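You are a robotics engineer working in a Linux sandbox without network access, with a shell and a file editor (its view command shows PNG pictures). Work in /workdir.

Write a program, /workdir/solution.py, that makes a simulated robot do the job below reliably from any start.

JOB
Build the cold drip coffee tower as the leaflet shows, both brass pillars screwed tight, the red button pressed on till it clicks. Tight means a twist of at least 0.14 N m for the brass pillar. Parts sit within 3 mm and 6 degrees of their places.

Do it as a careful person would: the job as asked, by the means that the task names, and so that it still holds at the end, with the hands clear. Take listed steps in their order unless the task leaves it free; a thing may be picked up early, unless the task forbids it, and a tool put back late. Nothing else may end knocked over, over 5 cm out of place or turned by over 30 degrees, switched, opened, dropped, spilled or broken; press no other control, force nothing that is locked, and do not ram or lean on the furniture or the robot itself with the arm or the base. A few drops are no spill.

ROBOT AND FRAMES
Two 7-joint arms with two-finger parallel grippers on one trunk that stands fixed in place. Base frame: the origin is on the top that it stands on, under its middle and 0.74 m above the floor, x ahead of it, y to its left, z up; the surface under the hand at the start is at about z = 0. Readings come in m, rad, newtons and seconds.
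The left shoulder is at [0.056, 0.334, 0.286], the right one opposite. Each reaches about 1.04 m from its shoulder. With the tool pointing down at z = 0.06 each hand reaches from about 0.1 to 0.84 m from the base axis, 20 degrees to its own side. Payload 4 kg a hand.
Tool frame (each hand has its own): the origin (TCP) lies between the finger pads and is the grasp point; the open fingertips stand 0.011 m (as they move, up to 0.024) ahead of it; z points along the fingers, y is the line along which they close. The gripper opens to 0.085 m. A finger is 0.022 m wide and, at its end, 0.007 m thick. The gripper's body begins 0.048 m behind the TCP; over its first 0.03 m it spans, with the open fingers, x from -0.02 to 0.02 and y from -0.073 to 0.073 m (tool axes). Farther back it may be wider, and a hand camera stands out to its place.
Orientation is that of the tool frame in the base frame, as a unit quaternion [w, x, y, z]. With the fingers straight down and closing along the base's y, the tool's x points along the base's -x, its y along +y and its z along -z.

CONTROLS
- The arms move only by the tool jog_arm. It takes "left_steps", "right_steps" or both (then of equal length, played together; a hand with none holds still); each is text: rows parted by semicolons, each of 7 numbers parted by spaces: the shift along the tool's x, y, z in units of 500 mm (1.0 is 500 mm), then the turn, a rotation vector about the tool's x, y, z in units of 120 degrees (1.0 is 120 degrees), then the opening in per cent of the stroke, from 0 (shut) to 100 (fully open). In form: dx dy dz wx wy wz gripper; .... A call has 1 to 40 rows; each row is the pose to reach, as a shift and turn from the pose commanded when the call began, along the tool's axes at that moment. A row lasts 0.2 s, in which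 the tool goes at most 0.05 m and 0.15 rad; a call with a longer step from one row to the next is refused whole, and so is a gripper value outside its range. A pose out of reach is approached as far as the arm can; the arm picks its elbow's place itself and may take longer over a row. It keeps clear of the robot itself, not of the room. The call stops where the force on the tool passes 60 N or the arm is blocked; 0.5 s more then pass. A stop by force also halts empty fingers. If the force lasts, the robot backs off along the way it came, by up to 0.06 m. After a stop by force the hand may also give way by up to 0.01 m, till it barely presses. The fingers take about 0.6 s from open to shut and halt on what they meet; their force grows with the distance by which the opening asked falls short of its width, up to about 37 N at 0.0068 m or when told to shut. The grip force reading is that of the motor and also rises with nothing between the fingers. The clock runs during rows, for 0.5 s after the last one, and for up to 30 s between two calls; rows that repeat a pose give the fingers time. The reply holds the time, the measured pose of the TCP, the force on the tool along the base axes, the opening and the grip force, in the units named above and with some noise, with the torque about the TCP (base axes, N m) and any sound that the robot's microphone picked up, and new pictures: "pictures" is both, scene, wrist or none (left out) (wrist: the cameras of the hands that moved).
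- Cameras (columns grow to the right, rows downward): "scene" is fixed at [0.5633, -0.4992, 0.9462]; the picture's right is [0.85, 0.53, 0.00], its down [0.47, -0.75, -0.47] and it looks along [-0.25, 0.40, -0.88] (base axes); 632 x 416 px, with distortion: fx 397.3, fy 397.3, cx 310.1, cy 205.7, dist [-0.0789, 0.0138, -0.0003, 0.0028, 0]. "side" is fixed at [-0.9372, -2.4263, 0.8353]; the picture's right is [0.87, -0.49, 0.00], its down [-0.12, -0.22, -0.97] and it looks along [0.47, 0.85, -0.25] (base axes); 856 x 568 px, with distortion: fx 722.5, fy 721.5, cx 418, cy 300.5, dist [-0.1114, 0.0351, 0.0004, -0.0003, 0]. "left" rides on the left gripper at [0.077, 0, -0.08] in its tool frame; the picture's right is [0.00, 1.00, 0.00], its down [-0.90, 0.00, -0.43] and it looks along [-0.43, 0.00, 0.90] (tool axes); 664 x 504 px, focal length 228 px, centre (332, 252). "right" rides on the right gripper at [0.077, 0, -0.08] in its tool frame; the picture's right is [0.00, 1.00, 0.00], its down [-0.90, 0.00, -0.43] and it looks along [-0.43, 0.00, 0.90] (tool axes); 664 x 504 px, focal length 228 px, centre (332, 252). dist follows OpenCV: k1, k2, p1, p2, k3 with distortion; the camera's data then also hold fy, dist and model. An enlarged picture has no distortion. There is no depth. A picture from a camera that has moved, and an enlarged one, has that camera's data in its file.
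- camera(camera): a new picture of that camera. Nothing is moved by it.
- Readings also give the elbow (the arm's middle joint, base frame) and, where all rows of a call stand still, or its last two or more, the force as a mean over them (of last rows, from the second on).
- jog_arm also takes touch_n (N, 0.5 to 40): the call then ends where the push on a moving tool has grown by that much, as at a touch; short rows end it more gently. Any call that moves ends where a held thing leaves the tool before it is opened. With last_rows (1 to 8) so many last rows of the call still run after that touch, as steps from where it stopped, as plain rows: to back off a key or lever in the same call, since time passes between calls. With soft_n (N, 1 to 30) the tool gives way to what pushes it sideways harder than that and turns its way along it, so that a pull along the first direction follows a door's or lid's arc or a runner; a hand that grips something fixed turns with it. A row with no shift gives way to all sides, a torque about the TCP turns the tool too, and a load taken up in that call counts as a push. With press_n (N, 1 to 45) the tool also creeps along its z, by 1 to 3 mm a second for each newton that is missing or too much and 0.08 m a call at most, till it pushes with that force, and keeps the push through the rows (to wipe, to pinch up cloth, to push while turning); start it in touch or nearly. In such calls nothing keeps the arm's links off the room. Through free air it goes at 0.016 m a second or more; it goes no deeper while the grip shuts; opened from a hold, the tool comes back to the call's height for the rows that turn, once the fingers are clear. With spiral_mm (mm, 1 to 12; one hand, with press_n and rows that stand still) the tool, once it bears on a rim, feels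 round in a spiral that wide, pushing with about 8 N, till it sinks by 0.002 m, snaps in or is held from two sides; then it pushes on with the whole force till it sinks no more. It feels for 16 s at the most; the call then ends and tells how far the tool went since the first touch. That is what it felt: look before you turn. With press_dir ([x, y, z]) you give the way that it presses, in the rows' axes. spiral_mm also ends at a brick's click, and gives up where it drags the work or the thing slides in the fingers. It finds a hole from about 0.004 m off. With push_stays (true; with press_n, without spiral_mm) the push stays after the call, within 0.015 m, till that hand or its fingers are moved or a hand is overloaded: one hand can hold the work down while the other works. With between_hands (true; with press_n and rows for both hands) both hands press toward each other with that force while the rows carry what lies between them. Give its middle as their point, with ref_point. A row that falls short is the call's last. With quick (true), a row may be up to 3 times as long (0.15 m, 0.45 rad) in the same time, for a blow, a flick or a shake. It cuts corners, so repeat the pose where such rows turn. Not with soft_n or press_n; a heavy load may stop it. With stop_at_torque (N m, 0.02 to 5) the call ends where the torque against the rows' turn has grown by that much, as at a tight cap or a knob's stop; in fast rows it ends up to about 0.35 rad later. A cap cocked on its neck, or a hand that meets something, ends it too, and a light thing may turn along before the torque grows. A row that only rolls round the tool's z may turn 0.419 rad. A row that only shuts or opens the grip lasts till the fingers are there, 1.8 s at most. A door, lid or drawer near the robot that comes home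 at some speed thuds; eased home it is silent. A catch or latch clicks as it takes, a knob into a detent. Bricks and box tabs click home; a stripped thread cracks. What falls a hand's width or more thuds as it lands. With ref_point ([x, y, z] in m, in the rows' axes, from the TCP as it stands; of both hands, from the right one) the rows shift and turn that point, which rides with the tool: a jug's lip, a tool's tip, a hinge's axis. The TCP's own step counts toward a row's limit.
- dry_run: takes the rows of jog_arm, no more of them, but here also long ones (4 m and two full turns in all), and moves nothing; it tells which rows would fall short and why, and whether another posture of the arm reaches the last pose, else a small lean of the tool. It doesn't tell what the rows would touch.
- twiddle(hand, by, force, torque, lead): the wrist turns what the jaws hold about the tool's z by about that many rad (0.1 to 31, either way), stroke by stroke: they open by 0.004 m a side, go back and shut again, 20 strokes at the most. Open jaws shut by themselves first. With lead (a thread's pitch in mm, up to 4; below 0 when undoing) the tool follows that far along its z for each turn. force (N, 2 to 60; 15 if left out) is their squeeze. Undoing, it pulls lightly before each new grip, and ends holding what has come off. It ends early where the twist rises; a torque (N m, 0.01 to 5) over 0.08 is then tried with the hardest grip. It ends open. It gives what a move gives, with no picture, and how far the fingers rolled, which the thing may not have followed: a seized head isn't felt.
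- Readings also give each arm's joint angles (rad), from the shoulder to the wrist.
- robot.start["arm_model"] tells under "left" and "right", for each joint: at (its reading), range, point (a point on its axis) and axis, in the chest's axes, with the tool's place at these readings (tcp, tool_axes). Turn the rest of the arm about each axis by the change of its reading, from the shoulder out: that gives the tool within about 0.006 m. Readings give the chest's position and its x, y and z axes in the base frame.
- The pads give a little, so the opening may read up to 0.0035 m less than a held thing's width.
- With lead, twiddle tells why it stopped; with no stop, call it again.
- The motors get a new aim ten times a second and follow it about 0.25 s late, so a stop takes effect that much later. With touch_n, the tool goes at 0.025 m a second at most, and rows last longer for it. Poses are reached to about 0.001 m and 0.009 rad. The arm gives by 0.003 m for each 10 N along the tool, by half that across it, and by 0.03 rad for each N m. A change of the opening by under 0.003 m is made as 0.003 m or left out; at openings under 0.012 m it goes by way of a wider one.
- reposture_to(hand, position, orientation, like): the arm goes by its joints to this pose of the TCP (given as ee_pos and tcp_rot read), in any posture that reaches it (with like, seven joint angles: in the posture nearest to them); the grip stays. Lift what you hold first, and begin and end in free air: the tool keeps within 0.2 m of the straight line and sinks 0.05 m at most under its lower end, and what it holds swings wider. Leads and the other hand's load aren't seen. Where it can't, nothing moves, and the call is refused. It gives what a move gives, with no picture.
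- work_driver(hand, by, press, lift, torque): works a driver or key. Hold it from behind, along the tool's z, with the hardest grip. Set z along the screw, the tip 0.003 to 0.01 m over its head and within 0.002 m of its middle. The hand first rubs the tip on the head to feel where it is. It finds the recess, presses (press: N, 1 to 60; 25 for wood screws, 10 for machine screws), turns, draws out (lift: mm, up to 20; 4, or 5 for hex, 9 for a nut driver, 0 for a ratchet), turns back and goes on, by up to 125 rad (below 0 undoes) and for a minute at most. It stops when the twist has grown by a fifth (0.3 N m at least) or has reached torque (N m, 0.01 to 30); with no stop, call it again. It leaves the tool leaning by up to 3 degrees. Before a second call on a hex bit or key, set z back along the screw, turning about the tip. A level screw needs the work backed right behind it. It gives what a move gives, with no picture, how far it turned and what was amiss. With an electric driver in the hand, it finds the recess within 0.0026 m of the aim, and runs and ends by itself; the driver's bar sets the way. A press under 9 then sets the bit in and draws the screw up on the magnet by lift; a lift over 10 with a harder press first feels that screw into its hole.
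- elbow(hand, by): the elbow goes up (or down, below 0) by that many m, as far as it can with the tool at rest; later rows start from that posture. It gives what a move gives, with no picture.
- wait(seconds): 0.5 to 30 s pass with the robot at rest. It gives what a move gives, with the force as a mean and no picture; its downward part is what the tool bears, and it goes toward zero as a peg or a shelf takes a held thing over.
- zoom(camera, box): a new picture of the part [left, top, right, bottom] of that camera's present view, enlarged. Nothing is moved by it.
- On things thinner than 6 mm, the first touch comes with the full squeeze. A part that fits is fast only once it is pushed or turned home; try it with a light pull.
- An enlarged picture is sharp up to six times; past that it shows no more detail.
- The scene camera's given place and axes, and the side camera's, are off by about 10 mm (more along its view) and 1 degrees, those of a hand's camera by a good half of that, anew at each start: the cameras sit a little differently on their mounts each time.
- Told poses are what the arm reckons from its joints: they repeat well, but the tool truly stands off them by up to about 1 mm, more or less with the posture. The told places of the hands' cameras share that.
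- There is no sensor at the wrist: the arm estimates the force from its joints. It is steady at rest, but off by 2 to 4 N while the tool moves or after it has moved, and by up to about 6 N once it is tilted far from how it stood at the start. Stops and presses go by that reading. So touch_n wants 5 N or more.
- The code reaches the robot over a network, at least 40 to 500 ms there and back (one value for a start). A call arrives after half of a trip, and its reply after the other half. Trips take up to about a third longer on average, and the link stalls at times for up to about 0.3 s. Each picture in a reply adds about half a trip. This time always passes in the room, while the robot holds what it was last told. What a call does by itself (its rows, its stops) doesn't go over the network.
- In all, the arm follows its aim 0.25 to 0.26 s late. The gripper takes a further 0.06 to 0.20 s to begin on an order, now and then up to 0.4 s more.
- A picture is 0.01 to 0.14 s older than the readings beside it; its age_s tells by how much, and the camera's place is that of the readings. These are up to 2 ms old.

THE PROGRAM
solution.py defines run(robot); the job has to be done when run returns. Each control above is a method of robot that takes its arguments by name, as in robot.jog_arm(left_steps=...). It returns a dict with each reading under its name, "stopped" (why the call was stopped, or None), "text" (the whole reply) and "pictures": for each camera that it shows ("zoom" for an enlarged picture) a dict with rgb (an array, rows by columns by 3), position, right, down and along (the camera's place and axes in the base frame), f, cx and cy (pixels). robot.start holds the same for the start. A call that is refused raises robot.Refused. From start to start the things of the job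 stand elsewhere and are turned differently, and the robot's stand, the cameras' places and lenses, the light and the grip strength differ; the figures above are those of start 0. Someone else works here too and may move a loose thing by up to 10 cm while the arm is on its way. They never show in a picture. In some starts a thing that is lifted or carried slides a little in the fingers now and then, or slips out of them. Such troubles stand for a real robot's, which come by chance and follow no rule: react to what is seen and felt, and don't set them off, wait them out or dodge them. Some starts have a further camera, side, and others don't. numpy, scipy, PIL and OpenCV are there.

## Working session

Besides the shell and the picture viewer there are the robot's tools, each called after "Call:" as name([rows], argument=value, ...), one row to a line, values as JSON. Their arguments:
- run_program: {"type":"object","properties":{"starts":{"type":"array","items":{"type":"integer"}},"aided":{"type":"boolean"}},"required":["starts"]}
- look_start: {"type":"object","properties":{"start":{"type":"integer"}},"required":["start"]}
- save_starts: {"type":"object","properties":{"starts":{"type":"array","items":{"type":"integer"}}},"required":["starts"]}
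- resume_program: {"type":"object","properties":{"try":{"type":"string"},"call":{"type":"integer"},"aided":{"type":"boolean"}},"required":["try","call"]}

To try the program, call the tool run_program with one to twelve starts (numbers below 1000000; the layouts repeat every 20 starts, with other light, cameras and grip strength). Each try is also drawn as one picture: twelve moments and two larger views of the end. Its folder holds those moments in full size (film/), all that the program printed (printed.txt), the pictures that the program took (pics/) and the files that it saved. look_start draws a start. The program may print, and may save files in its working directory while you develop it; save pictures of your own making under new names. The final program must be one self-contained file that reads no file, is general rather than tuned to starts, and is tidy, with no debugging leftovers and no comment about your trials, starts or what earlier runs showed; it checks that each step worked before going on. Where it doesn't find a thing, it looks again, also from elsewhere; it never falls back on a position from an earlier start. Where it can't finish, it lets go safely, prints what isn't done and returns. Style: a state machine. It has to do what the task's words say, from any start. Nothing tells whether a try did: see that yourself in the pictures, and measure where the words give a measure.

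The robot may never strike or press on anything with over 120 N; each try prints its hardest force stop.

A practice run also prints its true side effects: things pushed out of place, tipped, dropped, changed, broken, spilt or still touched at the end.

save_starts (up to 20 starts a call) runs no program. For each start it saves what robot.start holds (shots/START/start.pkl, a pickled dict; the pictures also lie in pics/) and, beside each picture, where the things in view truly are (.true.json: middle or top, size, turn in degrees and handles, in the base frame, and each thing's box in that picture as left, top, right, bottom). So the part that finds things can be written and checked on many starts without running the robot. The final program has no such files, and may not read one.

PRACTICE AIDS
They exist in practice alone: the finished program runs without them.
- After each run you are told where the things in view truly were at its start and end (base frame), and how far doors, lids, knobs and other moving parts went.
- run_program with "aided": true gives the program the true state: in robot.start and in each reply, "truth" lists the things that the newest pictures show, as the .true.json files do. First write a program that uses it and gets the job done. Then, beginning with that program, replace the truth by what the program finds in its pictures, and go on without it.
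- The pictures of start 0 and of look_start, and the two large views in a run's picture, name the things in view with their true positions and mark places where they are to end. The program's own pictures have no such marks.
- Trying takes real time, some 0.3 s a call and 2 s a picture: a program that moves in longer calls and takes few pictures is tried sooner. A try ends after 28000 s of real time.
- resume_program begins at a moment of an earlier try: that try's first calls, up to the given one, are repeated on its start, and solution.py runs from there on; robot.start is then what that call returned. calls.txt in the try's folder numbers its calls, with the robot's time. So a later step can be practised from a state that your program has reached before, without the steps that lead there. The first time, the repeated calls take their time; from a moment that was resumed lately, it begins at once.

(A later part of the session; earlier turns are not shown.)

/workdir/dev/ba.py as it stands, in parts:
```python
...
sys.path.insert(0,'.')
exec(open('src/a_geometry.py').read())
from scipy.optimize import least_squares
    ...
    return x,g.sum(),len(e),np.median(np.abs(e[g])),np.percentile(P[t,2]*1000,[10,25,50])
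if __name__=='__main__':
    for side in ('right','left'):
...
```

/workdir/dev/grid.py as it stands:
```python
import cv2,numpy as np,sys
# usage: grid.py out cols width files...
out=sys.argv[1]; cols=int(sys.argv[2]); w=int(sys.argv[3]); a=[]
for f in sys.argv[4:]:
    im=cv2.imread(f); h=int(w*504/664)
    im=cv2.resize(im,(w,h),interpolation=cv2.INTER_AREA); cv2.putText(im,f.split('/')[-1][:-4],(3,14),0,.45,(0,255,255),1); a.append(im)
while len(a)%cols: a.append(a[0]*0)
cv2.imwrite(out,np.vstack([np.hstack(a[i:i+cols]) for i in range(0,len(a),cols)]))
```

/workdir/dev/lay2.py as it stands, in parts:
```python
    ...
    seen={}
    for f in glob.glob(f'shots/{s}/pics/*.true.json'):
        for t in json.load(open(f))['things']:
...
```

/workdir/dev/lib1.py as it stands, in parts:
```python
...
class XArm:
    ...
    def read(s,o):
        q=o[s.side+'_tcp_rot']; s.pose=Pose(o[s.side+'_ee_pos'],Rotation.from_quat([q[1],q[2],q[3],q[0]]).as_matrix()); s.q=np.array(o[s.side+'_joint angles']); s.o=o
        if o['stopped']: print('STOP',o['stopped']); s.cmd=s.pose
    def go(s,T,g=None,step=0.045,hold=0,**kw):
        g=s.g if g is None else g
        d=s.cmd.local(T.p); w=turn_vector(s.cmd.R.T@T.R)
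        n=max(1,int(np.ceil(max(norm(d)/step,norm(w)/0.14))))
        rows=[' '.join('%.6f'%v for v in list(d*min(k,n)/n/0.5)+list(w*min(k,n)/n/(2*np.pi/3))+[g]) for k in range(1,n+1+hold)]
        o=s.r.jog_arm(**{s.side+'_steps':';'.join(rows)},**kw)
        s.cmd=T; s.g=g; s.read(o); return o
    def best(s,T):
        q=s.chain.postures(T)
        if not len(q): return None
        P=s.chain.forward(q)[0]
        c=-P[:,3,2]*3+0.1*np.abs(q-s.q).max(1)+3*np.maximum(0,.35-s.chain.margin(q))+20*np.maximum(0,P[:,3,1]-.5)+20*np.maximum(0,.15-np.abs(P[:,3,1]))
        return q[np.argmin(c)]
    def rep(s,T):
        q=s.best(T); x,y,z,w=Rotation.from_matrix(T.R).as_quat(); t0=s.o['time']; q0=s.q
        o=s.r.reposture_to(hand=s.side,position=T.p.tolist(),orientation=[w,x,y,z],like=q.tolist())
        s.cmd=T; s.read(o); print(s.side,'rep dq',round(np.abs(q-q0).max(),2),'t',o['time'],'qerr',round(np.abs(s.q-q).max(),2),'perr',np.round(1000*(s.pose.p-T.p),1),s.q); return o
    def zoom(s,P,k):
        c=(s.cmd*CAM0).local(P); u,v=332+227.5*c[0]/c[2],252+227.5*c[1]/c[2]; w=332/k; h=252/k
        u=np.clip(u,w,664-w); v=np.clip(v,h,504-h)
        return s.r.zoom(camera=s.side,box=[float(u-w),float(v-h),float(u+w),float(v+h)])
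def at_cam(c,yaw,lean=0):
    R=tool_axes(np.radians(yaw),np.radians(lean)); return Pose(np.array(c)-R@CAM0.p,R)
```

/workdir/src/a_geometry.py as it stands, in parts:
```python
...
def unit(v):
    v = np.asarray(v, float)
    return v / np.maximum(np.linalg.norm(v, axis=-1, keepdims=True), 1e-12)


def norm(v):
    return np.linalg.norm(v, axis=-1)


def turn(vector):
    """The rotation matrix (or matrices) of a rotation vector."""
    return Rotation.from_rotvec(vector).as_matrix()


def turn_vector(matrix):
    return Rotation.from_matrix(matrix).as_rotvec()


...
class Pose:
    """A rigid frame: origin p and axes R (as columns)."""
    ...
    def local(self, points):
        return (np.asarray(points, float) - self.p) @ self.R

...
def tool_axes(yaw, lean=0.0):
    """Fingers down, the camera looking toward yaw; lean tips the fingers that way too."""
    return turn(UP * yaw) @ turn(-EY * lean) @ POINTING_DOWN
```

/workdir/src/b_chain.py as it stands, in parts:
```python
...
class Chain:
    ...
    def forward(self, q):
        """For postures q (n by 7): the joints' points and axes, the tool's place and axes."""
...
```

```bash
cd /workdir; cat > dev/grip_ba.py <<'EOF'
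import sys,glob,json,cv2,numpy as np,pickle
exec(open('src/a_geometry.py').read())
from scipy.optimize import least_squares
from scipy.sparse import lil_matrix
np.set_printoptions(precision=3,suppress=True,linewidth=170)
CAM0=Pose([77,0,-80],Rotation.from_matrix(np.array([[0,1.,0],[-.9026,0,-.4305],[-.4305,0,.9026]]).T).as_matrix())
def load(f):
    j=json.load(open(f[:-3]+'json')); im=cv2.imread(f).astype(np.float32).mean(2)
    return dict(f=j['f'],c=np.array([j['cx'],j['cy']]),im=im,name=f)
def cam(x): return CAM0*Pose(x[:3],turn(np.radians(x[3:6])))
def pr(v,C,P):
    c=C.local(P); return v['c']+v['f']*c[...,:2]/c[...,2:]
def back(v,C,uv,ax,val):
    d=C.R@np.r_[(np.array(uv)-v['c'])/v['f'],1]; return C.p+d*(val-C.p[ax])/d[ax]
names='w zb s1 s2 zg xr zr yr yv za xt zt xs'.split()
def segs(m):
    w,zb,s1,s2,zg,xr,zr,yr,yv,za,xt,zt,xs=m; a=42.65; S=[]
    # (p0,p1,point on the dark side)
    for s in(1,-1):
        S+=[([-w,s*a,4],[-w,s*a,zb+2],[0,s,0]),            # far long edge of the pad
            ([-w,s*(a+.2),zb],[-w,s*(a+1.8),zb],[0,0,1]),
            ([w,s*(a+s1),7],[w,s*(a+s1),zg+2],[0,-s,0]),    # grey stripe, inner
            ([w,s*(a+s2),-3],[w,s*(a+s2),zg+2],[0,s,0]),     # grey stripe, outer
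            ([xt,s*(a+1),zt],[xt,s*(a+2.0),zt],[0,0,-1]),
            ([xr,s*(yv+1),zr],[xr,s*(yr-1),zr],[0,0,-1]),
            ([xr,s*(yv*.85),zr+(za-zr)*.15],[xr,s*yv*.15,zr+(za-zr)*.85],[0,0,-1]),
            ([xr,s*yr,zr-.4],[xr,s*yr,zr-2],[0,-s,0]),
            ]
    return np.array(S,float)
NS=np.array([14,2,12,10,2,6,5,3]*2)
idx=np.repeat(np.arange(16),NS); tt=np.concatenate([np.linspace(0,1,n) for n in NS])
def samples(m):
    S=segs(m)[idx]; return S[:,0]+tt[:,None]*(S[:,1]-S[:,0]),unit(S[:,1]-S[:,0]),S[:,2]
def geom(v,C,m):
    P,T,D=samples(m); uv=pr(v,C,P); t=unit(pr(v,C,P+.1*T)-uv); n=np.c_[-t[:,1],t[:,0]]
    n*=-np.sign(np.sum((pr(v,C,P+.1*D)-uv)*n,1))[:,None]; return uv,n
def samp(im,uv): 
    uv=(uv-.5).astype(np.float32); return cv2.remap(im,uv[...,0],uv[...,1],cv2.INTER_CUBIC,borderMode=cv2.BORDER_REPLICATE)
def measure(v,C,m,r):
    uv,n=geom(v,C,m); s=np.arange(-r-1,r+1.01,.25); im=cv2.GaussianBlur(v['im'],(0,0),.7)
    p=samp(im,uv[:,None]+s[:,None]*n[:,None]); g=p[:,4:]-p[:,:-4]; s=s[2:-2]
    k=np.argmax(g[:,2:-2]*np.exp(-.5*(s[2:-2]/r)**2),1)+2; i=np.arange(len(k))
    for _ in range(3): k=np.clip(k+np.sign(g[i,k+1]-g[i,k-1]).astype(int)*(np.maximum(g[i,k+1],g[i,k-1])>g[i,k]),2,len(s)-3)
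    a,b,c=g[i,k-2],g[i,k],g[i,k+2]; d=s[k]+.5*np.clip(.5*(a-c)/np.minimum(a-2*b+c,-1e-6),-1,1)
    ok=(b>3)&(uv[:,0]>3)&(uv[:,0]<661)&(uv[:,1]<501)
    return uv+n*d[:,None],ok*1.
def resid(v,C,m,obs):
    uv,n=geom(v,C,m); return np.sum((obs[0]-uv)*n,1)*obs[1]
def coarse(v,m):
    sc=v['f']/227.5; im=cv2.GaussianBlur(np.log(v['im']+30),(0,0),2.5*sc); gx=cv2.Sobel(im,cv2.CV_32F,1,0);gy=cv2.Sobel(im,cv2.CV_32F,0,1)
    uv,n=geom(v,CAM0,m); P=CAM0.local(samples(m)[0]); g=np.arange(-14,14.1,1.); G=np.stack(np.meshgrid(g,g,g),-1).reshape(-1,3)
    c=P[None]-G[:,None]; uv=(v['c']+v['f']*c[...,:2]/c[...,2:]).astype(np.float32)
    s=sum(cv2.remap(q,uv[...,0],uv[...,1],cv2.INTER_LINEAR)*n[:,k] for k,q in enumerate((gx,gy))).sum(1)
    return np.r_[G[np.argmax(s)],0,0,0]
if __name__=='__main__':
    v=load('runs/006_start0/pics/001_zoom.png'); C=cam(np.array([1.7,.76,-8.1,-.17,-.3,.83]))
    for uv,ax,val in (((122,260),1,-42.65),((174,135),1,-42.65),((164,81),1,-42.65),((91,186),0,11),((64,186),0,11),((135,81),0,11),((153,81),0,11),((215,311),2,-48),((423,311),2,-48),((265,311),2,-48),((319,326),2,-48)): print(uv,back(v,C,uv,ax,val))
    v=load('runs/006_start1/pics/001_zoom.png'); C=cam(np.array([2.28,-.1,4.57,.37,-.18,.07]))
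    for z in (-45,-48,-52,-56): print(z,back(v,C,(168,433),2,z),back(v,C,(443,435),2,z),back(load('runs/006_start0/pics/001_zoom.png'),cam(np.array([1.7,.76,-8.1,-.17,-.3,.83])),(215,311),2,z))
EOF
python3 dev/grip_ba.py
```

```text
(122, 260) [ -8.05  -42.65  -26.549]
(174, 135) [ -6.609 -42.65    8.471]
(164, 81) [ 10.655 -42.65    9.358]
(91, 186) [ 11.    -45.199 -24.775]
(64, 186) [ 11.    -50.405 -24.695]
(135, 81) [ 11.    -49.974   9.047]
(153, 81) [ 11.    -45.288   8.94 ]
(215, 311) [ 11.379 -16.125 -48.   ]
(423, 311) [ 10.841  13.815 -48.   ]
(265, 311) [ 11.25   -8.934 -48.   ]
(319, 326) [  7.457  -1.265 -48.   ]
-45 [ -4.102 -20.203 -45.   ] [ -4.512  17.065 -45.   ] [  6.201 -17.474 -45.   ]
-48 [  3.607 -18.016 -48.   ] [  3.236  15.627 -48.   ] [ 11.379 -16.125 -48.   ]
-52 [ 13.885 -15.099 -52.   ] [ 13.568  13.709 -52.   ] [ 18.284 -14.326 -52.   ]
-56 [ 24.163 -12.182 -56.   ] [ 23.899  11.79  -56.   ] [ 25.189 -12.528 -56.   ]
```

```bash
cd /workdir; cat > dev/grip_ba2.py <<'EOF'
exec(open('dev/grip_ba.py').read().split("if __name__")[0])
cams={}
for s in range(20):
    for side in('right','left'): cams[s,side]=[load(f'shots/{s}/pics/000_{side}.png')]
for s in range(4):
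    cams[s,'right'].append(load(f'runs/006_start{s}/pics/001_zoom.png')); cams[s,'left'].append(load(f'runs/006_start{s}/pics/002_zoom.png'))
m=np.array([11,-26.5,1.9,7.2,-26.5,25,-56,12.4,7,-57.5,9.5,11,0]); free=[1,2,3,5,6,7,8,9,10]
X={k:coarse(v[0],m) for k,v in cams.items()}; K=list(cams)
PRI=np.array([0,0,0,1,1,1])*.3
for it,r in enumerate((5,4,3,2,1.5,1.5,1.5)):
    O={}
    for k in K:
        for _ in range(2):
            O[k]=[measure(v,cam(X[k]),m,r*v['f']/227.5) for v in cams[k]]
            X[k]=least_squares(lambda x:np.concatenate([resid(v,cam(x),m,o) for v,o in zip(cams[k],O[k])]+[x*PRI*(3 if it<3 else .3)]),X[k],loss='soft_l1',f_scale=.3).x
    if it==3: free=[0]+free
    def res(z):
        mm=m.copy(); mm[free]=z[:len(free)]; out=[]
        for i,k in enumerate(K):
            x=z[len(free)+6*i:][:6]; out+= [resid(v,cam(x),mm,o) for v,o in zip(cams[k],O[k])]+[x*PRI*(3 if it<3 else .3)]
        return np.concatenate(out)
    z=np.r_[m[free],np.concatenate([X[k] for k in K])]; n=len(res(z)); Sp=lil_matrix((n,len(z))); Sp[:,:len(free)]=1; a=0
    for i,k in enumerate(K): b=a+len(idx)*len(cams[k])+6; Sp[a:b,len(free)+6*i:len(free)+6*i+6]=1; a=b
    from scipy.optimize._numdiff import approx_derivative,group_columns
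    g=group_columns(Sp)
    for _ in range(4):
        e=res(z); J=approx_derivative(res,z,sparsity=(Sp,g),abs_step=1e-4,method='2-point').toarray(); w=1/(1+(e/(.2+.1*(r-1.5)))**2)
        z=z-np.linalg.solve(J.T@(J*w[:,None])+1e-3*np.eye(len(z)),J.T@(w*e))
    m[free]=z[:len(free)]
    for i,k in enumerate(K): X[k]=z[len(free)+6*i:][:6]
    print(it,dict(zip(names,m.round(2).tolist())),np.median(np.abs(e)))
A=np.array([X[k] for k in K]); print('mean',A.mean(0),'sd',A.std(0),np.abs(A).max(0))
for k in K[:8]: print(k,X[k],[np.median(np.abs(resid(v,cam(X[k]),m,o))).round(2) for v,o in zip(cams[k],O[k])])
print('by seg',[np.median(np.concatenate([resid(cams[k][1],cam(X[k]),m,O[k][1])[idx==j] for k in K[:8]])).round(2).item() for j in range(16)])
ims=[]
for k in K[:4]:
    v=cams[k][1]; im=(255*(cv2.imread(v['name'])/255.)**.6).astype(np.uint8); uv,n=geom(v,cam(X[k]),m)
    for p in uv: cv2.circle(im,tuple(((p-.5)*16).astype(int)),16,(0,0,255),-1,cv2.LINE_AA,4)
    ims.append(im)
cv2.imwrite('dev/t.png',np.vstack([np.hstack(ims[:2]),np.hstack(ims[2:])]))
pickle.dump((m,X),open('dev/grip.pkl','wb'))
EOF
time python3 dev/grip_ba2.py
```

```text
0 {'w': 11.0, 'zb': -27.3, 's1': 1.36, 's2': 6.52, 'zg': -26.5, 'xr': 13.29, 'zr': -51.21, 'yr': 14.69, 'yv': 7.49, 'za': -53.23, 'xt': 7.58, 'zt': 11.0, 'xs': 0.0} 0.13387106035149005
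1 {'w': 11.0, 'zb': -24.17, 's1': 1.36, 's2': 6.52, 'zg': -26.5, 'xr': 10.16, 'zr': -46.34, 'yr': 15.35, 'yv': 7.86, 'za': -48.45, 'xt': 9.87, 'zt': 11.0, 'xs': 0.0} 0.10283198431068419
2 {'w': 11.0, 'zb': -23.78, 's1': 1.36, 's2': 6.52, 'zg': -26.5, 'xr': 10.18, 'zr': -45.91, 'yr': 15.35, 'yv': 7.86, 'za': -48.02, 'xt': 10.17, 'zt': 11.0, 'xs': 0.0} 0.10050666158307278
3 {'w': 11.03, 'zb': -23.93, 's1': 1.32, 's2': 6.47, 'zg': -26.5, 'xr': 10.22, 'zr': -46.1, 'yr': 15.33, 'yv': 7.86, 'za': -48.21, 'xt': 9.99, 'zt': 11.0, 'xs': 0.0} 0.09163047731623827
4 {'w': 11.01, 'zb': -24.02, 's1': 1.34, 's2': 6.5, 'zg': -26.5, 'xr': 10.24, 'zr': -46.19, 'yr': 15.33, 'yv': 7.86, 'za': -48.3, 'xt': 9.94, 'zt': 11.0, 'xs': 0.0} 0.08984382202543559
5 {'w': 11.02, 'zb': -24.06, 's1': 1.33, 's2': 6.49, 'zg': -26.5, 'xr': 10.23, 'zr': -46.21, 'yr': 15.34, 'yv': 7.85, 'za': -48.33, 'xt': 9.91, 'zt': 11.0, 'xs': 0.0} 0.0905904321678411
6 {'w': 11.03, 'zb': -24.08, 's1': 1.32, 's2': 6.48, 'zg': -26.5, 'xr': 10.25, 'zr': -46.24, 'yr': 15.33, 'yv': 7.86, 'za': -48.36, 'xt': 9.89, 'zt': 11.0, 'xs': 0.0} 0.0922068496321705
mean [ 0.208 -1.599  3.511 -0.065  0.034  0.047] sd [3.609 2.591 6.324 0.377 0.374 0.309] [ 8.061  8.676 13.473  0.992  0.802  0.746]
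(0, 'right') [ 2.577 -0.299 -6.962 -0.453 -0.366  0.301] [np.float64(0.11), np.float64(0.11)]
(0, 'left') [-1.36  -6.355  4.96  -0.207 -0.157 -0.253] [np.float64(0.24), np.float64(0.09)]
(1, 'right') [ 3.137 -2.324  8.424  0.212 -0.255 -0.078] [np.float64(0.1), np.float64(0.11)]
(1, 'left') [-1.439  1.418 13.473  0.214  0.801 -0.31 ] [np.float64(0.08), np.float64(0.16)]
(2, 'right') [-5.232 -1.356  3.453  0.19   0.001 -0.137] [np.float64(0.13), np.float64(0.09)]
(2, 'left') [-4.309 -1.952  2.113 -0.177  0.485 -0.052] [np.float64(0.06), np.float64(0.17)]
(3, 'right') [ 1.793  2.242  4.693  0.056  0.022 -0.469] [np.float64(0.08), np.float64(0.1)]
(3, 'left') [-1.233 -0.842  3.136  0.261 -0.146  0.112] [np.float64(0.09), np.float64(0.12)]
by seg [0.07, 0.31, 0.28, 0.08, 0.1, 0.01, 0.06, 0.09, 0.07, 0.23, 0.21, 0.03, 0.14, 0.04, 0.05, 0.09]
real	0m10.203s
user	0m12.607s
sys	0m0.750s
```

View /workdir/dev/t.png

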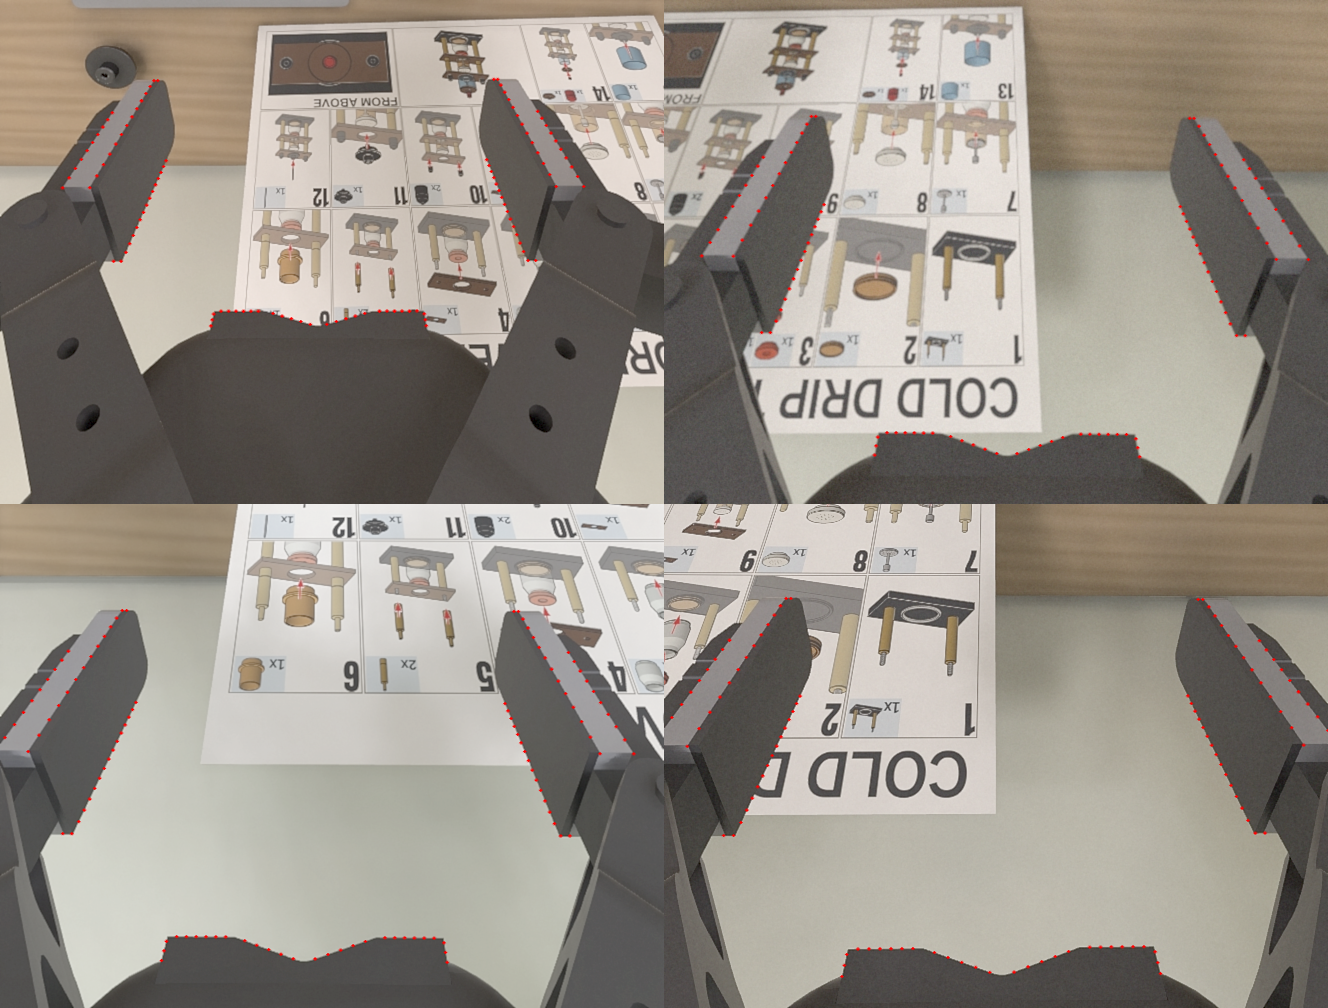

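```bash
cd /workdir
cat >> dev/lib1.py <<'EOF'
def tip(w): return (11+np.sqrt(57.5**2-(37-(85.3-w)/2)**2)-44)/1000
def path(s,p,yaw,lean=0,g=None,**kw):
    """straight move with yaw (deg, unwrapped) and lean interpolated"""
    p=np.array(p,float); g=s.g if g is None else g
    y0,l0=getattr(s,'yl',(0,0)); n=int(max(1,np.ceil(max(norm(p-s.cmd.p)/.045,np.hypot(yaw-y0,lean-l0)/8))))
    rows=[]
    for k in np.arange(1,n+1)/n:
        T=Pose(s.cmd.p+(p-s.cmd.p)*k,tool_axes(np.radians(y0+(yaw-y0)*k),np.radians(l0+(lean-l0)*k)))
        rows.append(T)
    while rows:
        part=rows[:20]; rows=rows[20:]
        txt=';'.join(' '.join('%.6f'%v for v in list(s.cmd.local(T.p)/.5)+list(turn_vector(s.cmd.R.T@T.R)/(2*np.pi/3))+[g]) for T in part)
        o=s.r.jog_arm(**{s.side+'_steps':txt},**kw); s.cmd=part[-1]; s.read(o)
    s.yl=(yaw,lean); s.g=g; return o
XArm.path=path
EOF
cat src/a_geometry.py src/b_chain.py dev/lib1.py > solution.py; cat >> solution.py <<'EOF'
LOG={}
def keep(name,o):
    for k,p in o['pictures'].items():
        p=dict(p); cv2.imwrite(name+'.png',p.pop('rgb')[:,:,::-1]); p={a:np.asarray(b).tolist() for a,b in p.items()}
        for s,A in ARMS.items(): p[s]=dict(p=A.pose.p.tolist(),R=A.pose.R.tolist(),w=A.o[s+'_grip_width'])
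        json.dump(p,open(name+'.json','w'))
ARMS={}
def show(H,V,name,xy,z0,zmid,w,tipz,yaw,syaw,k=4):
    # grasp with finger tips at tipz
    z=tipz+tip(w); H.path([*xy,.22],yaw,g=min(100,(w+24)/.853)); H.path([*xy,z+.07],yaw)
    keep(name+'_look',H.zoom([*xy,zmid],k*.8))
    H.path([*xy,z],yaw); o=H.go(H.cmd,g=0,hold=0); print(name,o[H.side+'_grip_width'],o[H.side+'_gripper_force'])
    H.path([*xy,.22],yaw); dz=z-zmid
    H.path([.33,0,.24+dz],syaw); P=H.cmd.p+H.cmd.axis*dz
    keep(name+'_own',H.zoom(P,k*.65)); keep(name+'_side',V.zoom(P,k))
    if name in('carafe','coaster'): keep(name+'_wide',V.r.camera(camera=V.side))
    sg=1 if H.side=='right' else -1
    H.path([.33,.0,.335+dz],syaw,30); P=H.cmd.p+H.cmd.axis*dz; keep(name+'_under',V.zoom(P,k))
    H.path([.33,-.05*sg,.25],syaw,0)
    H.path([*xy,.22],yaw); H.path([*xy,z+.0005],yaw); H.go(H.cmd,g=min(100,(w+24)/.853)); H.path([*xy,.22],yaw)
def run(robot):
    R=XArm(robot,'right'); L=XArm(robot,'left'); ARMS.update(right=R,left=L)
    for A in (R,L): keep('cal_'+A.side,robot.zoom(camera=A.side,box=[166,252,498,504]))
    R.path([.36,-.25,.25],-90)
    L.rep(at_cam([.33,.175,.24],-90,65))
    R.path([.36,-.25,.25],-200)
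    show(R,L,'carafe',(.324,-.148),0,.036,56,.022,-200,-270,3.2)
    show(R,L,'collar',(.322,-.285),0,.015,46,.0155,-200,-270)
    show(R,L,'chamber',(.2,-.205),0,.026,46,.028,-200,-270,3.2)
    show(R,L,'filter',(.401,-.239),0,.03,12,.041,-230,-270,3.6)
    show(R,L,'rod',(.415,-.337),0,.05,5,.068,-230,-270,3)
    show(R,L,'spreader',(.452,-.006),0,.007,46,.007,-300+0*0,-270) if 0 else None
    show(R,L,'seat',(.563,-.327),0,.02,18,.030,-230,-270,3.6)
    show(R,L,'lid',(.163,-.103),0,.01,18,.0125,-200,-270,3.6)
def run3(robot):
    pass
EOF
python3 - <<'EOF'
import pickle,solution as S,numpy as np,json,cv2
class Rb: start=pickle.load(open('shots/0/start.pkl','rb'))
A=S.XArm(Rb,'left'); T=S.at_cam([.33,.175,.24],-90,65); q=A.best(T); print(T.p,q,A.chain.forward(q[None])[0][0,[3,5]], A.q)
A=S.XArm(Rb,'right'); T=S.at_cam([.33,-.175,.24],90,65); q=A.best(T); print(T.p,q,A.chain.forward(q[None])[0][0,[3,5]], A.q)
m,X=pickle.load(open('dev/grip.pkl','rb'))
for s,side,uvs in((0,'right',[(378,204,.012)]),(0,'left',[(310,225,.09)])):
    p=Rb.start['pictures'][side]; x=X[s,side]; C=S.Pose(p['position'],np.array([p['right'],p['down'],p['along']]).T)*S.Pose((x[:3]+[0,.86,-1.8])/1000,S.turn(np.radians(x[3:])))
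    for u,v,z in uvs:
        d=C.R@[(u+.5-332)/227.5,(v+.5-252)/227.5,1]; print(C.p+d*(z-C.p[2])/d[2])
EOF
```

```text
[0.33  0.07  0.276] [-2.7999 -0.3608 -2.5118  2.3481 -1.2513  1.4773 -0.4303] [[0.1975 0.2629 0.6781]
 [0.3298 0.3505 0.4066]] [-0.735  0.557 -1.613  1.667  0.557  1.51   2.218]
[ 0.33  -0.07   0.276] [-0.5528  0.3758 -0.5935  2.3465 -1.2452  1.0059 -0.5751] [[ 0.1852 -0.4151  0.6784]
 [ 0.3298 -0.3504  0.4068]] [ 0.398  0.208 -0.337  1.515  0.07   1.429  2.403]
[ 0.3913 -0.0013  0.012 ]
[0.4238 0.1981 0.09  ]
```

```bash
cd /workdir; sed -i 's/+0.1\*np.abs(q-s.q).max(1)/+0.3*np.abs(q-s.q).max(1)/' dev/lib1.py; python3 - <<'EOF'
import re,json,glob
src=open('solution.py').read()
a=src.index('LOG={}'); b=src.index('def run(robot):')
head=open('src/a_geometry.py').read()+open('src/b_chain.py').read()+open('dev/lib1.py').read()
def tr(s,n):
    return sorted({tuple(t['centre']) for f in glob.glob(f'shots/{s}/pics/*.true.json') for t in json.load(open(f))['things'] if n in t['name']})
for s,n in((16,'seat'),(16,'lid'),(16,'spre'),(16,'tank'),(16,'base'),(3,'fini'),(3,'coast'),(3,'deck'),(3,'brass')): print(s,n,tr(s,n))
open('dev/show_head.py','w').write(src[a:b])
EOF
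```

```text
16 seat [(0.53, -0.359, 0.02)]
16 lid [(0.429, -0.002, 0.01)]
16 spre [(0.146, -0.076, 0.007)]
16 tank [(0.313, -0.355, 0.031), (0.429, -0.002, 0.01)]
16 base [(0.296, 0.064, 0.061)]
3 fini [(0.123, 0.171, 0.011), (0.395, 0.25, 0.019)]
3 coast [(0.31, 0.21, 0.021)]
3 deck [(0.375, 0.37, 0.02), (0.465, 0.37, 0.02)]
3 brass [(0.47, 0.25, 0.051)]
```

```bash
cd /workdir; cat src/a_geometry.py src/b_chain.py dev/lib1.py dev/show_head.py > solution.py; cat >> solution.py <<'EOF'
def run(robot):
    R=XArm(robot,'right'); L=XArm(robot,'left'); ARMS.update(right=R,left=L)
    import builtins; log=open('log.txt','w'); globals()['print']=lambda *a:builtins.print(*a,file=log,flush=True)
    for A in (R,L): keep('cal_'+A.side,robot.zoom(camera=A.side,box=[166,252,498,504]))
    x=robot.start['left_ee_pos'][0]
    if abs(x-.4764)>.002:
        R.path([.36,-.25,.28],-90)
        L.rep(at_cam([.33,.175,.24],-90,65))
        R.path([.36,-.25,.25],-200)
    if abs(x-.3982)<.002:
        show(R,L,'carafe',(.324,-.148),0,.036,56,.022,-200,-270,3.2)
        show(R,L,'collar',(.322,-.285),0,.015,46,.0155,-200,-270)
        show(R,L,'chamber',(.2,-.205),0,.026,46,.028,-200,-270,3.2)
        show(R,L,'filter',(.401,-.239),0,.03,12,.041,-230,-270,3.6)
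        show(R,L,'rod',(.415,-.337),0,.05,5,.068,-230,-270,3)
        show(R,L,'button',(.391,-.001),0,.009,14,.009,-190,-270,6)
    elif abs(x-.4203)<.002:
        show(R,L,'seat',(.53,-.359),0,.02,18,.030,-200,-270,3.6)
        show(R,L,'lid',(.429,-.002),0,.01,18,.0125,-190,-270,3.6)
        show(R,L,'spreader',(.146,-.076),0,.007,46,.007,-180,-270)
        show(R,L,'tank',(.313,-.355),0,.031,58,.03,-200,-270,3.2)
    else:
        L.path([.36,.27,.28],90)
        R.rep(at_cam([.33,-.175,.24],90,65))
        L.path([.36,.27,.25],180)
        show(L,R,'coaster',(.31,.21),0,.021,58,.0165,180,270,3.6)
        show(L,R,'finial',(.395,.25),0,.019,18,.017,180,270,6)
        show(L,R,'pillar',(.47,.25),0,.051,18,.05,90,270,2.8)
        show(L,R,'deck',(.375,.37),0,.02,60,.014,90,270,2)
        R.path([.3,-.15,.3],90,50); keep('base_a',R.zoom([.29,.065,.06],2))
        for yaw in (180,90): L.path([.33,.08,.24],yaw); keep(f'hand{yaw}',R.zoom([.33,.08,.32],1.3))
EOF
```

```text
(no output)
```

Call:
run_program(starts=[0,16,3], aided=true)

```text
start 0: the program ran to its end; ended at 165 s after 102 calls; force stops 0; side effects: none; picture: runs/007_start0/film.png
truly, at the start (base frame, m): drip tower base middle [0.299, 0.06, 0.061], turned -89.0 degrees; cork coaster middle [0.288, 0.214, 0.021], turned -93.0 degrees; glass carafe middle [0.324, -0.148, 0.036], turned 165.0 degrees; carafe collar middle [0.322, -0.285, 0.015], turned -98.0 degrees; walnut deck middle [0.363, 0.37, 0.02], turned -93.0 degrees; walnut deck middle [0.452, 0.364, 0.02], turned -93.0 degrees; pillar finial middle [0.383, 0.263, 0.019], turned 13.0 degrees; pillar finial middle [0.389, 0.095, 0.011], turned 179.0 degrees; amber coffee chamber middle [0.2, -0.205, 0.026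], turned 171.0 degrees; stem filter middle [0.401, -0.239, 0.03], turned -169.0 degrees; drip spreader middle [0.452, -0.006, 0.007], turned -125.0 degrees; drip valve seat middle [0.563, -0.327, 0.02], turned 154.0 degrees; valve rod middle [0.415, -0.337, 0.05], turned -90.0 degrees; blue water tank middle [0.21, -0.325, 0.023], turned -58.0 degrees; tank lid middle [0.163, -0.103, 0.01], turned 24.0 degrees; brass pillar middle [0.45, 0.244, 0.051], turned -93.0 degrees
truly, at the end (base frame, m): drip tower base middle [0.299, 0.06, 0.061], turned -89.0 degrees; cork coaster middle [0.288, 0.214, 0.021], turned -93.0 degrees; glass carafe middle [0.325, -0.148, 0.036], turned 166.0 degrees; carafe collar middle [0.322, -0.285, 0.015], turned -98.0 degrees; walnut deck middle [0.363, 0.37, 0.02], turned -93.0 degrees; walnut deck middle [0.452, 0.364, 0.02], turned -93.0 degrees; pillar finial middle [0.383, 0.263, 0.019], turned 13.0 degrees; pillar finial middle [0.389, 0.095, 0.011], turned 179.0 degrees; amber coffee chamber middle [0.2, -0.205, 0.026], turned 171.0 degrees; stem filter middle [0.401, -0.239, 0.03], turned -169.0 degrees; drip spreader middle [0.452, -0.006, 0.007], turned -125.0 degrees; drip valve seat middle [0.563, -0.327, 0.02], turned 154.0 degrees; valve rod middle [0.415, -0.337, 0.05], turned -90.0 degrees; blue water tank middle [0.21, -0.325, 0.023], turned -58.0 degrees; tank lid middle [0.163, -0.103, 0.01], turned 24.0 degrees; brass pillar middle [0.45, 0.244, 0.051], turned -93.0 degrees

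start 16: the program ran to its end; ended at 108 s after 69 calls; force stops 1, the hardest at 60 N; side effects: none; picture: runs/007_start16/film.png
truly, at the start (base frame, m): drip tower base middle [0.296, 0.064, 0.061], turned 90.0 degrees; cork coaster middle [0.31, 0.21, 0.021], turned -90.0 degrees; glass carafe middle [0.209, -0.175, 0.028], turned -34.0 degrees; carafe collar middle [0.56, -0.205, 0.007], turned 105.0 degrees; walnut deck middle [0.375, 0.37, 0.02], turned -90.0 degrees; walnut deck middle [0.465, 0.37, 0.02], turned -90.0 degrees; pillar finial middle [0.395, 0.25, 0.019], turned -90.0 degrees; pillar finial middle [0.395, 0.142, 0.011], turned 160.0 degrees; amber coffee chamber middle [0.184, -0.265, 0.026], turned 88.0 degrees; stem filter middle [0.395, -0.187, 0.03], turned -90.0 degrees; drip spreader middle [0.146, -0.076, 0.007], turned 33.0 degrees; drip valve seat middle [0.53, -0.359, 0.02], turned -122.0 degrees; valve rod middle [0.415, -0.337, 0.05], turned -90.0 degrees; blue water tank middle [0.313, -0.355, 0.031], turned 26.0 degrees; tank lid middle [0.429, -0.002, 0.01], turned 140.0 degrees; brass pillar middle [0.47, 0.25, 0.051], turned -90.0 degrees
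truly, at the end (base frame, m): drip tower base middle [0.296, 0.064, 0.061], turned 90.0 degrees; cork coaster middle [0.31, 0.21, 0.021], turned -90.0 degrees; glass carafe middle [0.209, -0.175, 0.028], turned -34.0 degrees; carafe collar middle [0.56, -0.205, 0.007], turned 105.0 degrees; walnut deck middle [0.375, 0.37, 0.02], turned -90.0 degrees; walnut deck middle [0.465, 0.37, 0.02], turned -90.0 degrees; pillar finial middle [0.395, 0.25, 0.019], turned -90.0 degrees; pillar finial middle [0.395, 0.142, 0.011], turned 160.0 degrees; amber coffee chamber middle [0.184, -0.265, 0.026], turned 88.0 degrees; stem filter middle [0.395, -0.187, 0.03], turned -90.0 degrees; drip spreader middle [0.144, -0.046, 0.007], turned -1.0 degrees; drip valve seat middle [0.53, -0.359, 0.02], turned -123.0 degrees; valve rod middle [0.415, -0.337, 0.05], turned -90.0 degrees; blue water tank middle [0.313, -0.356, 0.031], turned 26.0 degrees; tank lid middle [0.429, -0.002, 0.01], turned 139.0 degrees; brass pillar middle [0.47, 0.25, 0.051], turned -90.0 degrees

start 3: the program crashed; ended at 109 s after 75 calls; force stops 0; side effects: none; picture: runs/007_start3/film.png
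truly, at the start (base frame, m): drip tower base middle [0.29, 0.065, 0.061], turned -31.0 degrees; cork coaster middle [0.31, 0.21, 0.021], turned -90.0 degrees; glass carafe middle [0.258, -0.245, 0.034], turned 170.0 degrees; carafe collar middle [0.399, -0.098, 0.015], turned 39.0 degrees; walnut deck middle [0.375, 0.37, 0.02], turned -90.0 degrees; walnut deck middle [0.465, 0.37, 0.02], turned -90.0 degrees; pillar finial middle [0.395, 0.25, 0.019], turned -90.0 degrees; pillar finial middle [0.123, 0.171, 0.011], turned -97.0 degrees; amber coffee chamber middle [0.479, -0.308, 0.034], turned -156.0 degrees; stem filter middle [0.395, -0.187, 0.03], turned -90.0 degrees; drip spreader middle [0.458, 0.106, 0.007], turned 88.0 degrees; drip valve seat middle [0.216, -0.079, 0.02], turned 119.0 degrees; valve rod middle [0.415, -0.337, 0.05], turned -90.0 degrees; blue water tank middle [0.305, -0.37, 0.029], turned 114.0 degrees; tank lid middle [0.586, -0.225, 0.01], turned 59.0 degrees; brass pillar middle [0.47, 0.25, 0.051], turned -90.0 degrees
truly, at the end (base frame, m): drip tower base middle [0.29, 0.065, 0.061], turned -31.0 degrees; cork coaster middle [0.309, 0.209, 0.021], turned -90.0 degrees; glass carafe middle [0.258, -0.245, 0.034], turned 170.0 degrees; carafe collar middle [0.399, -0.098, 0.015], turned 39.0 degrees; walnut deck middle [0.375, 0.371, 0.02], turned -90.0 degrees; walnut deck middle [0.465, 0.37, 0.02], turned -90.0 degrees; pillar finial middle [0.396, 0.25, 0.019], turned -90.0 degrees; pillar finial middle [0.123, 0.171, 0.011], turned -97.0 degrees; amber coffee chamber middle [0.479, -0.308, 0.034], turned -156.0 degrees; stem filter middle [0.395, -0.187, 0.03], turned -90.0 degrees; drip spreader middle [0.458,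 0.106, 0.007], turned 88.0 degrees; drip valve seat middle [0.216, -0.079, 0.02], turned 119.0 degrees; valve rod middle [0.415, -0.337, 0.05], turned -90.0 degrees; blue water tank middle [0.305, -0.37, 0.029], turned 114.0 degrees; tank lid middle [0.586, -0.225, 0.01], turned 59.0 degrees; brass pillar middle [0.469, 0.249, 0.051], turned -91.0 degrees
Traceback (most recent call last):
  File "solution.py", line 281, in run
    R.path([.3,-.15,.3],90,50); keep('base_a',R.zoom([.29,.065,.06],2))
    ~~~~~~^^^^^^^^^^^^^^^^^^^^
  File "solution.py", line 229, in path
    o=s.r.jog_arm(**{s.side+'_steps':txt},**kw); s.cmd=part[-1]; s.read(o)
Refused: row 1 steps farther than a row can; nothing moved
```

```bash
cd /workdir; ls runs/007_start3; cat runs/007_*/log.txt
```

```text
cal_left.json
cal_left.png
cal_right.json
cal_right.png
calls.txt
coaster_look.json
coaster_look.png
coaster_own.json
coaster_own.png
coaster_side.json
coaster_side.png
coaster_under.json
coaster_under.png
coaster_wide.json
coaster_wide.png
deck_look.json
deck_look.png
deck_own.json
deck_own.png
deck_side.json
deck_side.png
deck_under.json
deck_under.png
film
film.png
finial_look.json
finial_look.png
finial_own.json
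finial_own.png
finial_side.json
finial_side.png
finial_under.json
finial_under.png
log.txt
pics
pillar_look.json
pillar_look.png
pillar_own.json
pillar_own.png
pillar_side.json
pillar_side.png
pillar_under.json
pillar_under.png
printed.txt
solution.py
left rep dq 2.65 t 12.8 qerr 0.14 perr [-0.3 -0.2 -0.5] [-2.695 -0.389 -2.374  2.349 -1.262  1.534 -0.41 ]
carafe 0.0556 36.1
collar 0.0387 36.3
chamber 0.0 29.6
filter 0.0 29.3
rod 0.0 29.7
button 0.0 30.0
left rep dq 3.09 t 13.3 qerr 0.15 perr [-0.1  0.  -0.3] [-2.684 -0.391 -2.363  2.344 -1.258  1.539 -0.415]
seat 0.0196 24.5
lid 0.0196 25.1
spreader 0.0452 25.1
STOP stopped in row 4 (right hand): the held thing left the tool; the commanded pose is now the measured one
STOP stopped in row 5 (right hand): the force on the tool passed its limit at 60 N (the readings are from after the stop); the commanded pose is now the measured one
tank 0.058 24.2
right rep dq 2.88 t 12.2 qerr 0.15 perr [-0.6 -0.   0. ] [-2.688 -0.389 -2.365  2.347 -1.26   1.539 -0.412]
coaster 0.0581 37.8
finial 0.018 37.9
pillar 0.018 37.0
deck 0.06 37.9
```

```bash
cd /workdir; python3 - <<'EOF'
import json,numpy as np
for s,ns in((0,'carafe collar chamber filter rod button'),(16,'seat lid spreader tank')):
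  for n in ns.split():
    for k in('look','side','under'):
        j=json.load(open(f'runs/007_start{s}/{n}_{k}.json')); print(n,k,np.round(j['right']['p'],4) if isinstance(j['right'],dict) else j['right'],j['right']['w'],end=' | ')
    print()
EOF
a=runs/007_start0; b=runs/007_start16; c=runs/007_start3; python3 dev/grid.py dev/t.png 4 480 $a/{carafe,collar}_{look,own,side,under}.png $b/{seat,lid,spreader,tank}_{look,own,side,under}.png
```

```text
carafe look [ 0.3245 -0.1488  0.1116] 0.0801 | carafe side [0.3298 0.0005 0.2455] 0.0556 | carafe under [3.300e-01 1.000e-04 3.421e-01] 0.0556 | 
collar look [ 0.3221 -0.2854  0.108 ] 0.0697 | collar side [0.3295 0.0006 0.2626] 0.0387 | collar under [0.3298 0.0005 0.3578] 0.0387 | 
chamber look [ 0.1998 -0.2049  0.12  ] 0.0699 | chamber side [3.304e-01 1.000e-04 3.323e-01] 0.0 | chamber under [3.294e-01 1.000e-04 4.276e-01] 0.0 | 
filter look [ 0.4005 -0.238   0.2044] 0.0359 | filter side [0.3299 0.0004 0.3447] 0.0 | filter under [3.304e-01 1.000e-04 4.394e-01] 0.0 | 
rod look [ 0.4153 -0.337   0.2309] 0.0289 | rod side [ 0.33   -0.      0.3507] 0.0 | rod under [0.3306 0.     0.4469] 0.0 | 
button look [ 0.3911 -0.0018  0.1719] 0.038 | button side [ 3.309e-01 -2.000e-04  3.337e-01] 0.0 | button under [3.305e-01 1.000e-04 4.288e-01] 0.0 | 
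seat look [ 0.5307 -0.3588  0.1247] 0.042 | seat side [0.3296 0.0007 0.2742] 0.0196 | seat under [ 0.3298 -0.      0.3697] 0.0196 | 
lid look [ 0.4293 -0.0019  0.1066] 0.0416 | lid side [ 0.3302 -0.0004  0.2665] 0.0196 | lid under [ 3.297e-01 -3.000e-04  3.615e-01] 0.0196 | 
spreader look [ 0.1462 -0.0769  0.0983] 0.0704 | spreader side [ 3.297e-01 -2.000e-04  2.616e-01] 0.0 | spreader under [3.300e-01 3.000e-04 3.568e-01] 0.0 | 
tank look [ 0.3112 -0.3559  0.1194] 0.082 | tank side [ 0.3293 -0.001   0.2587] 0.058 | tank under [ 0.329  -0.0012  0.3537] 0.058 | 
```

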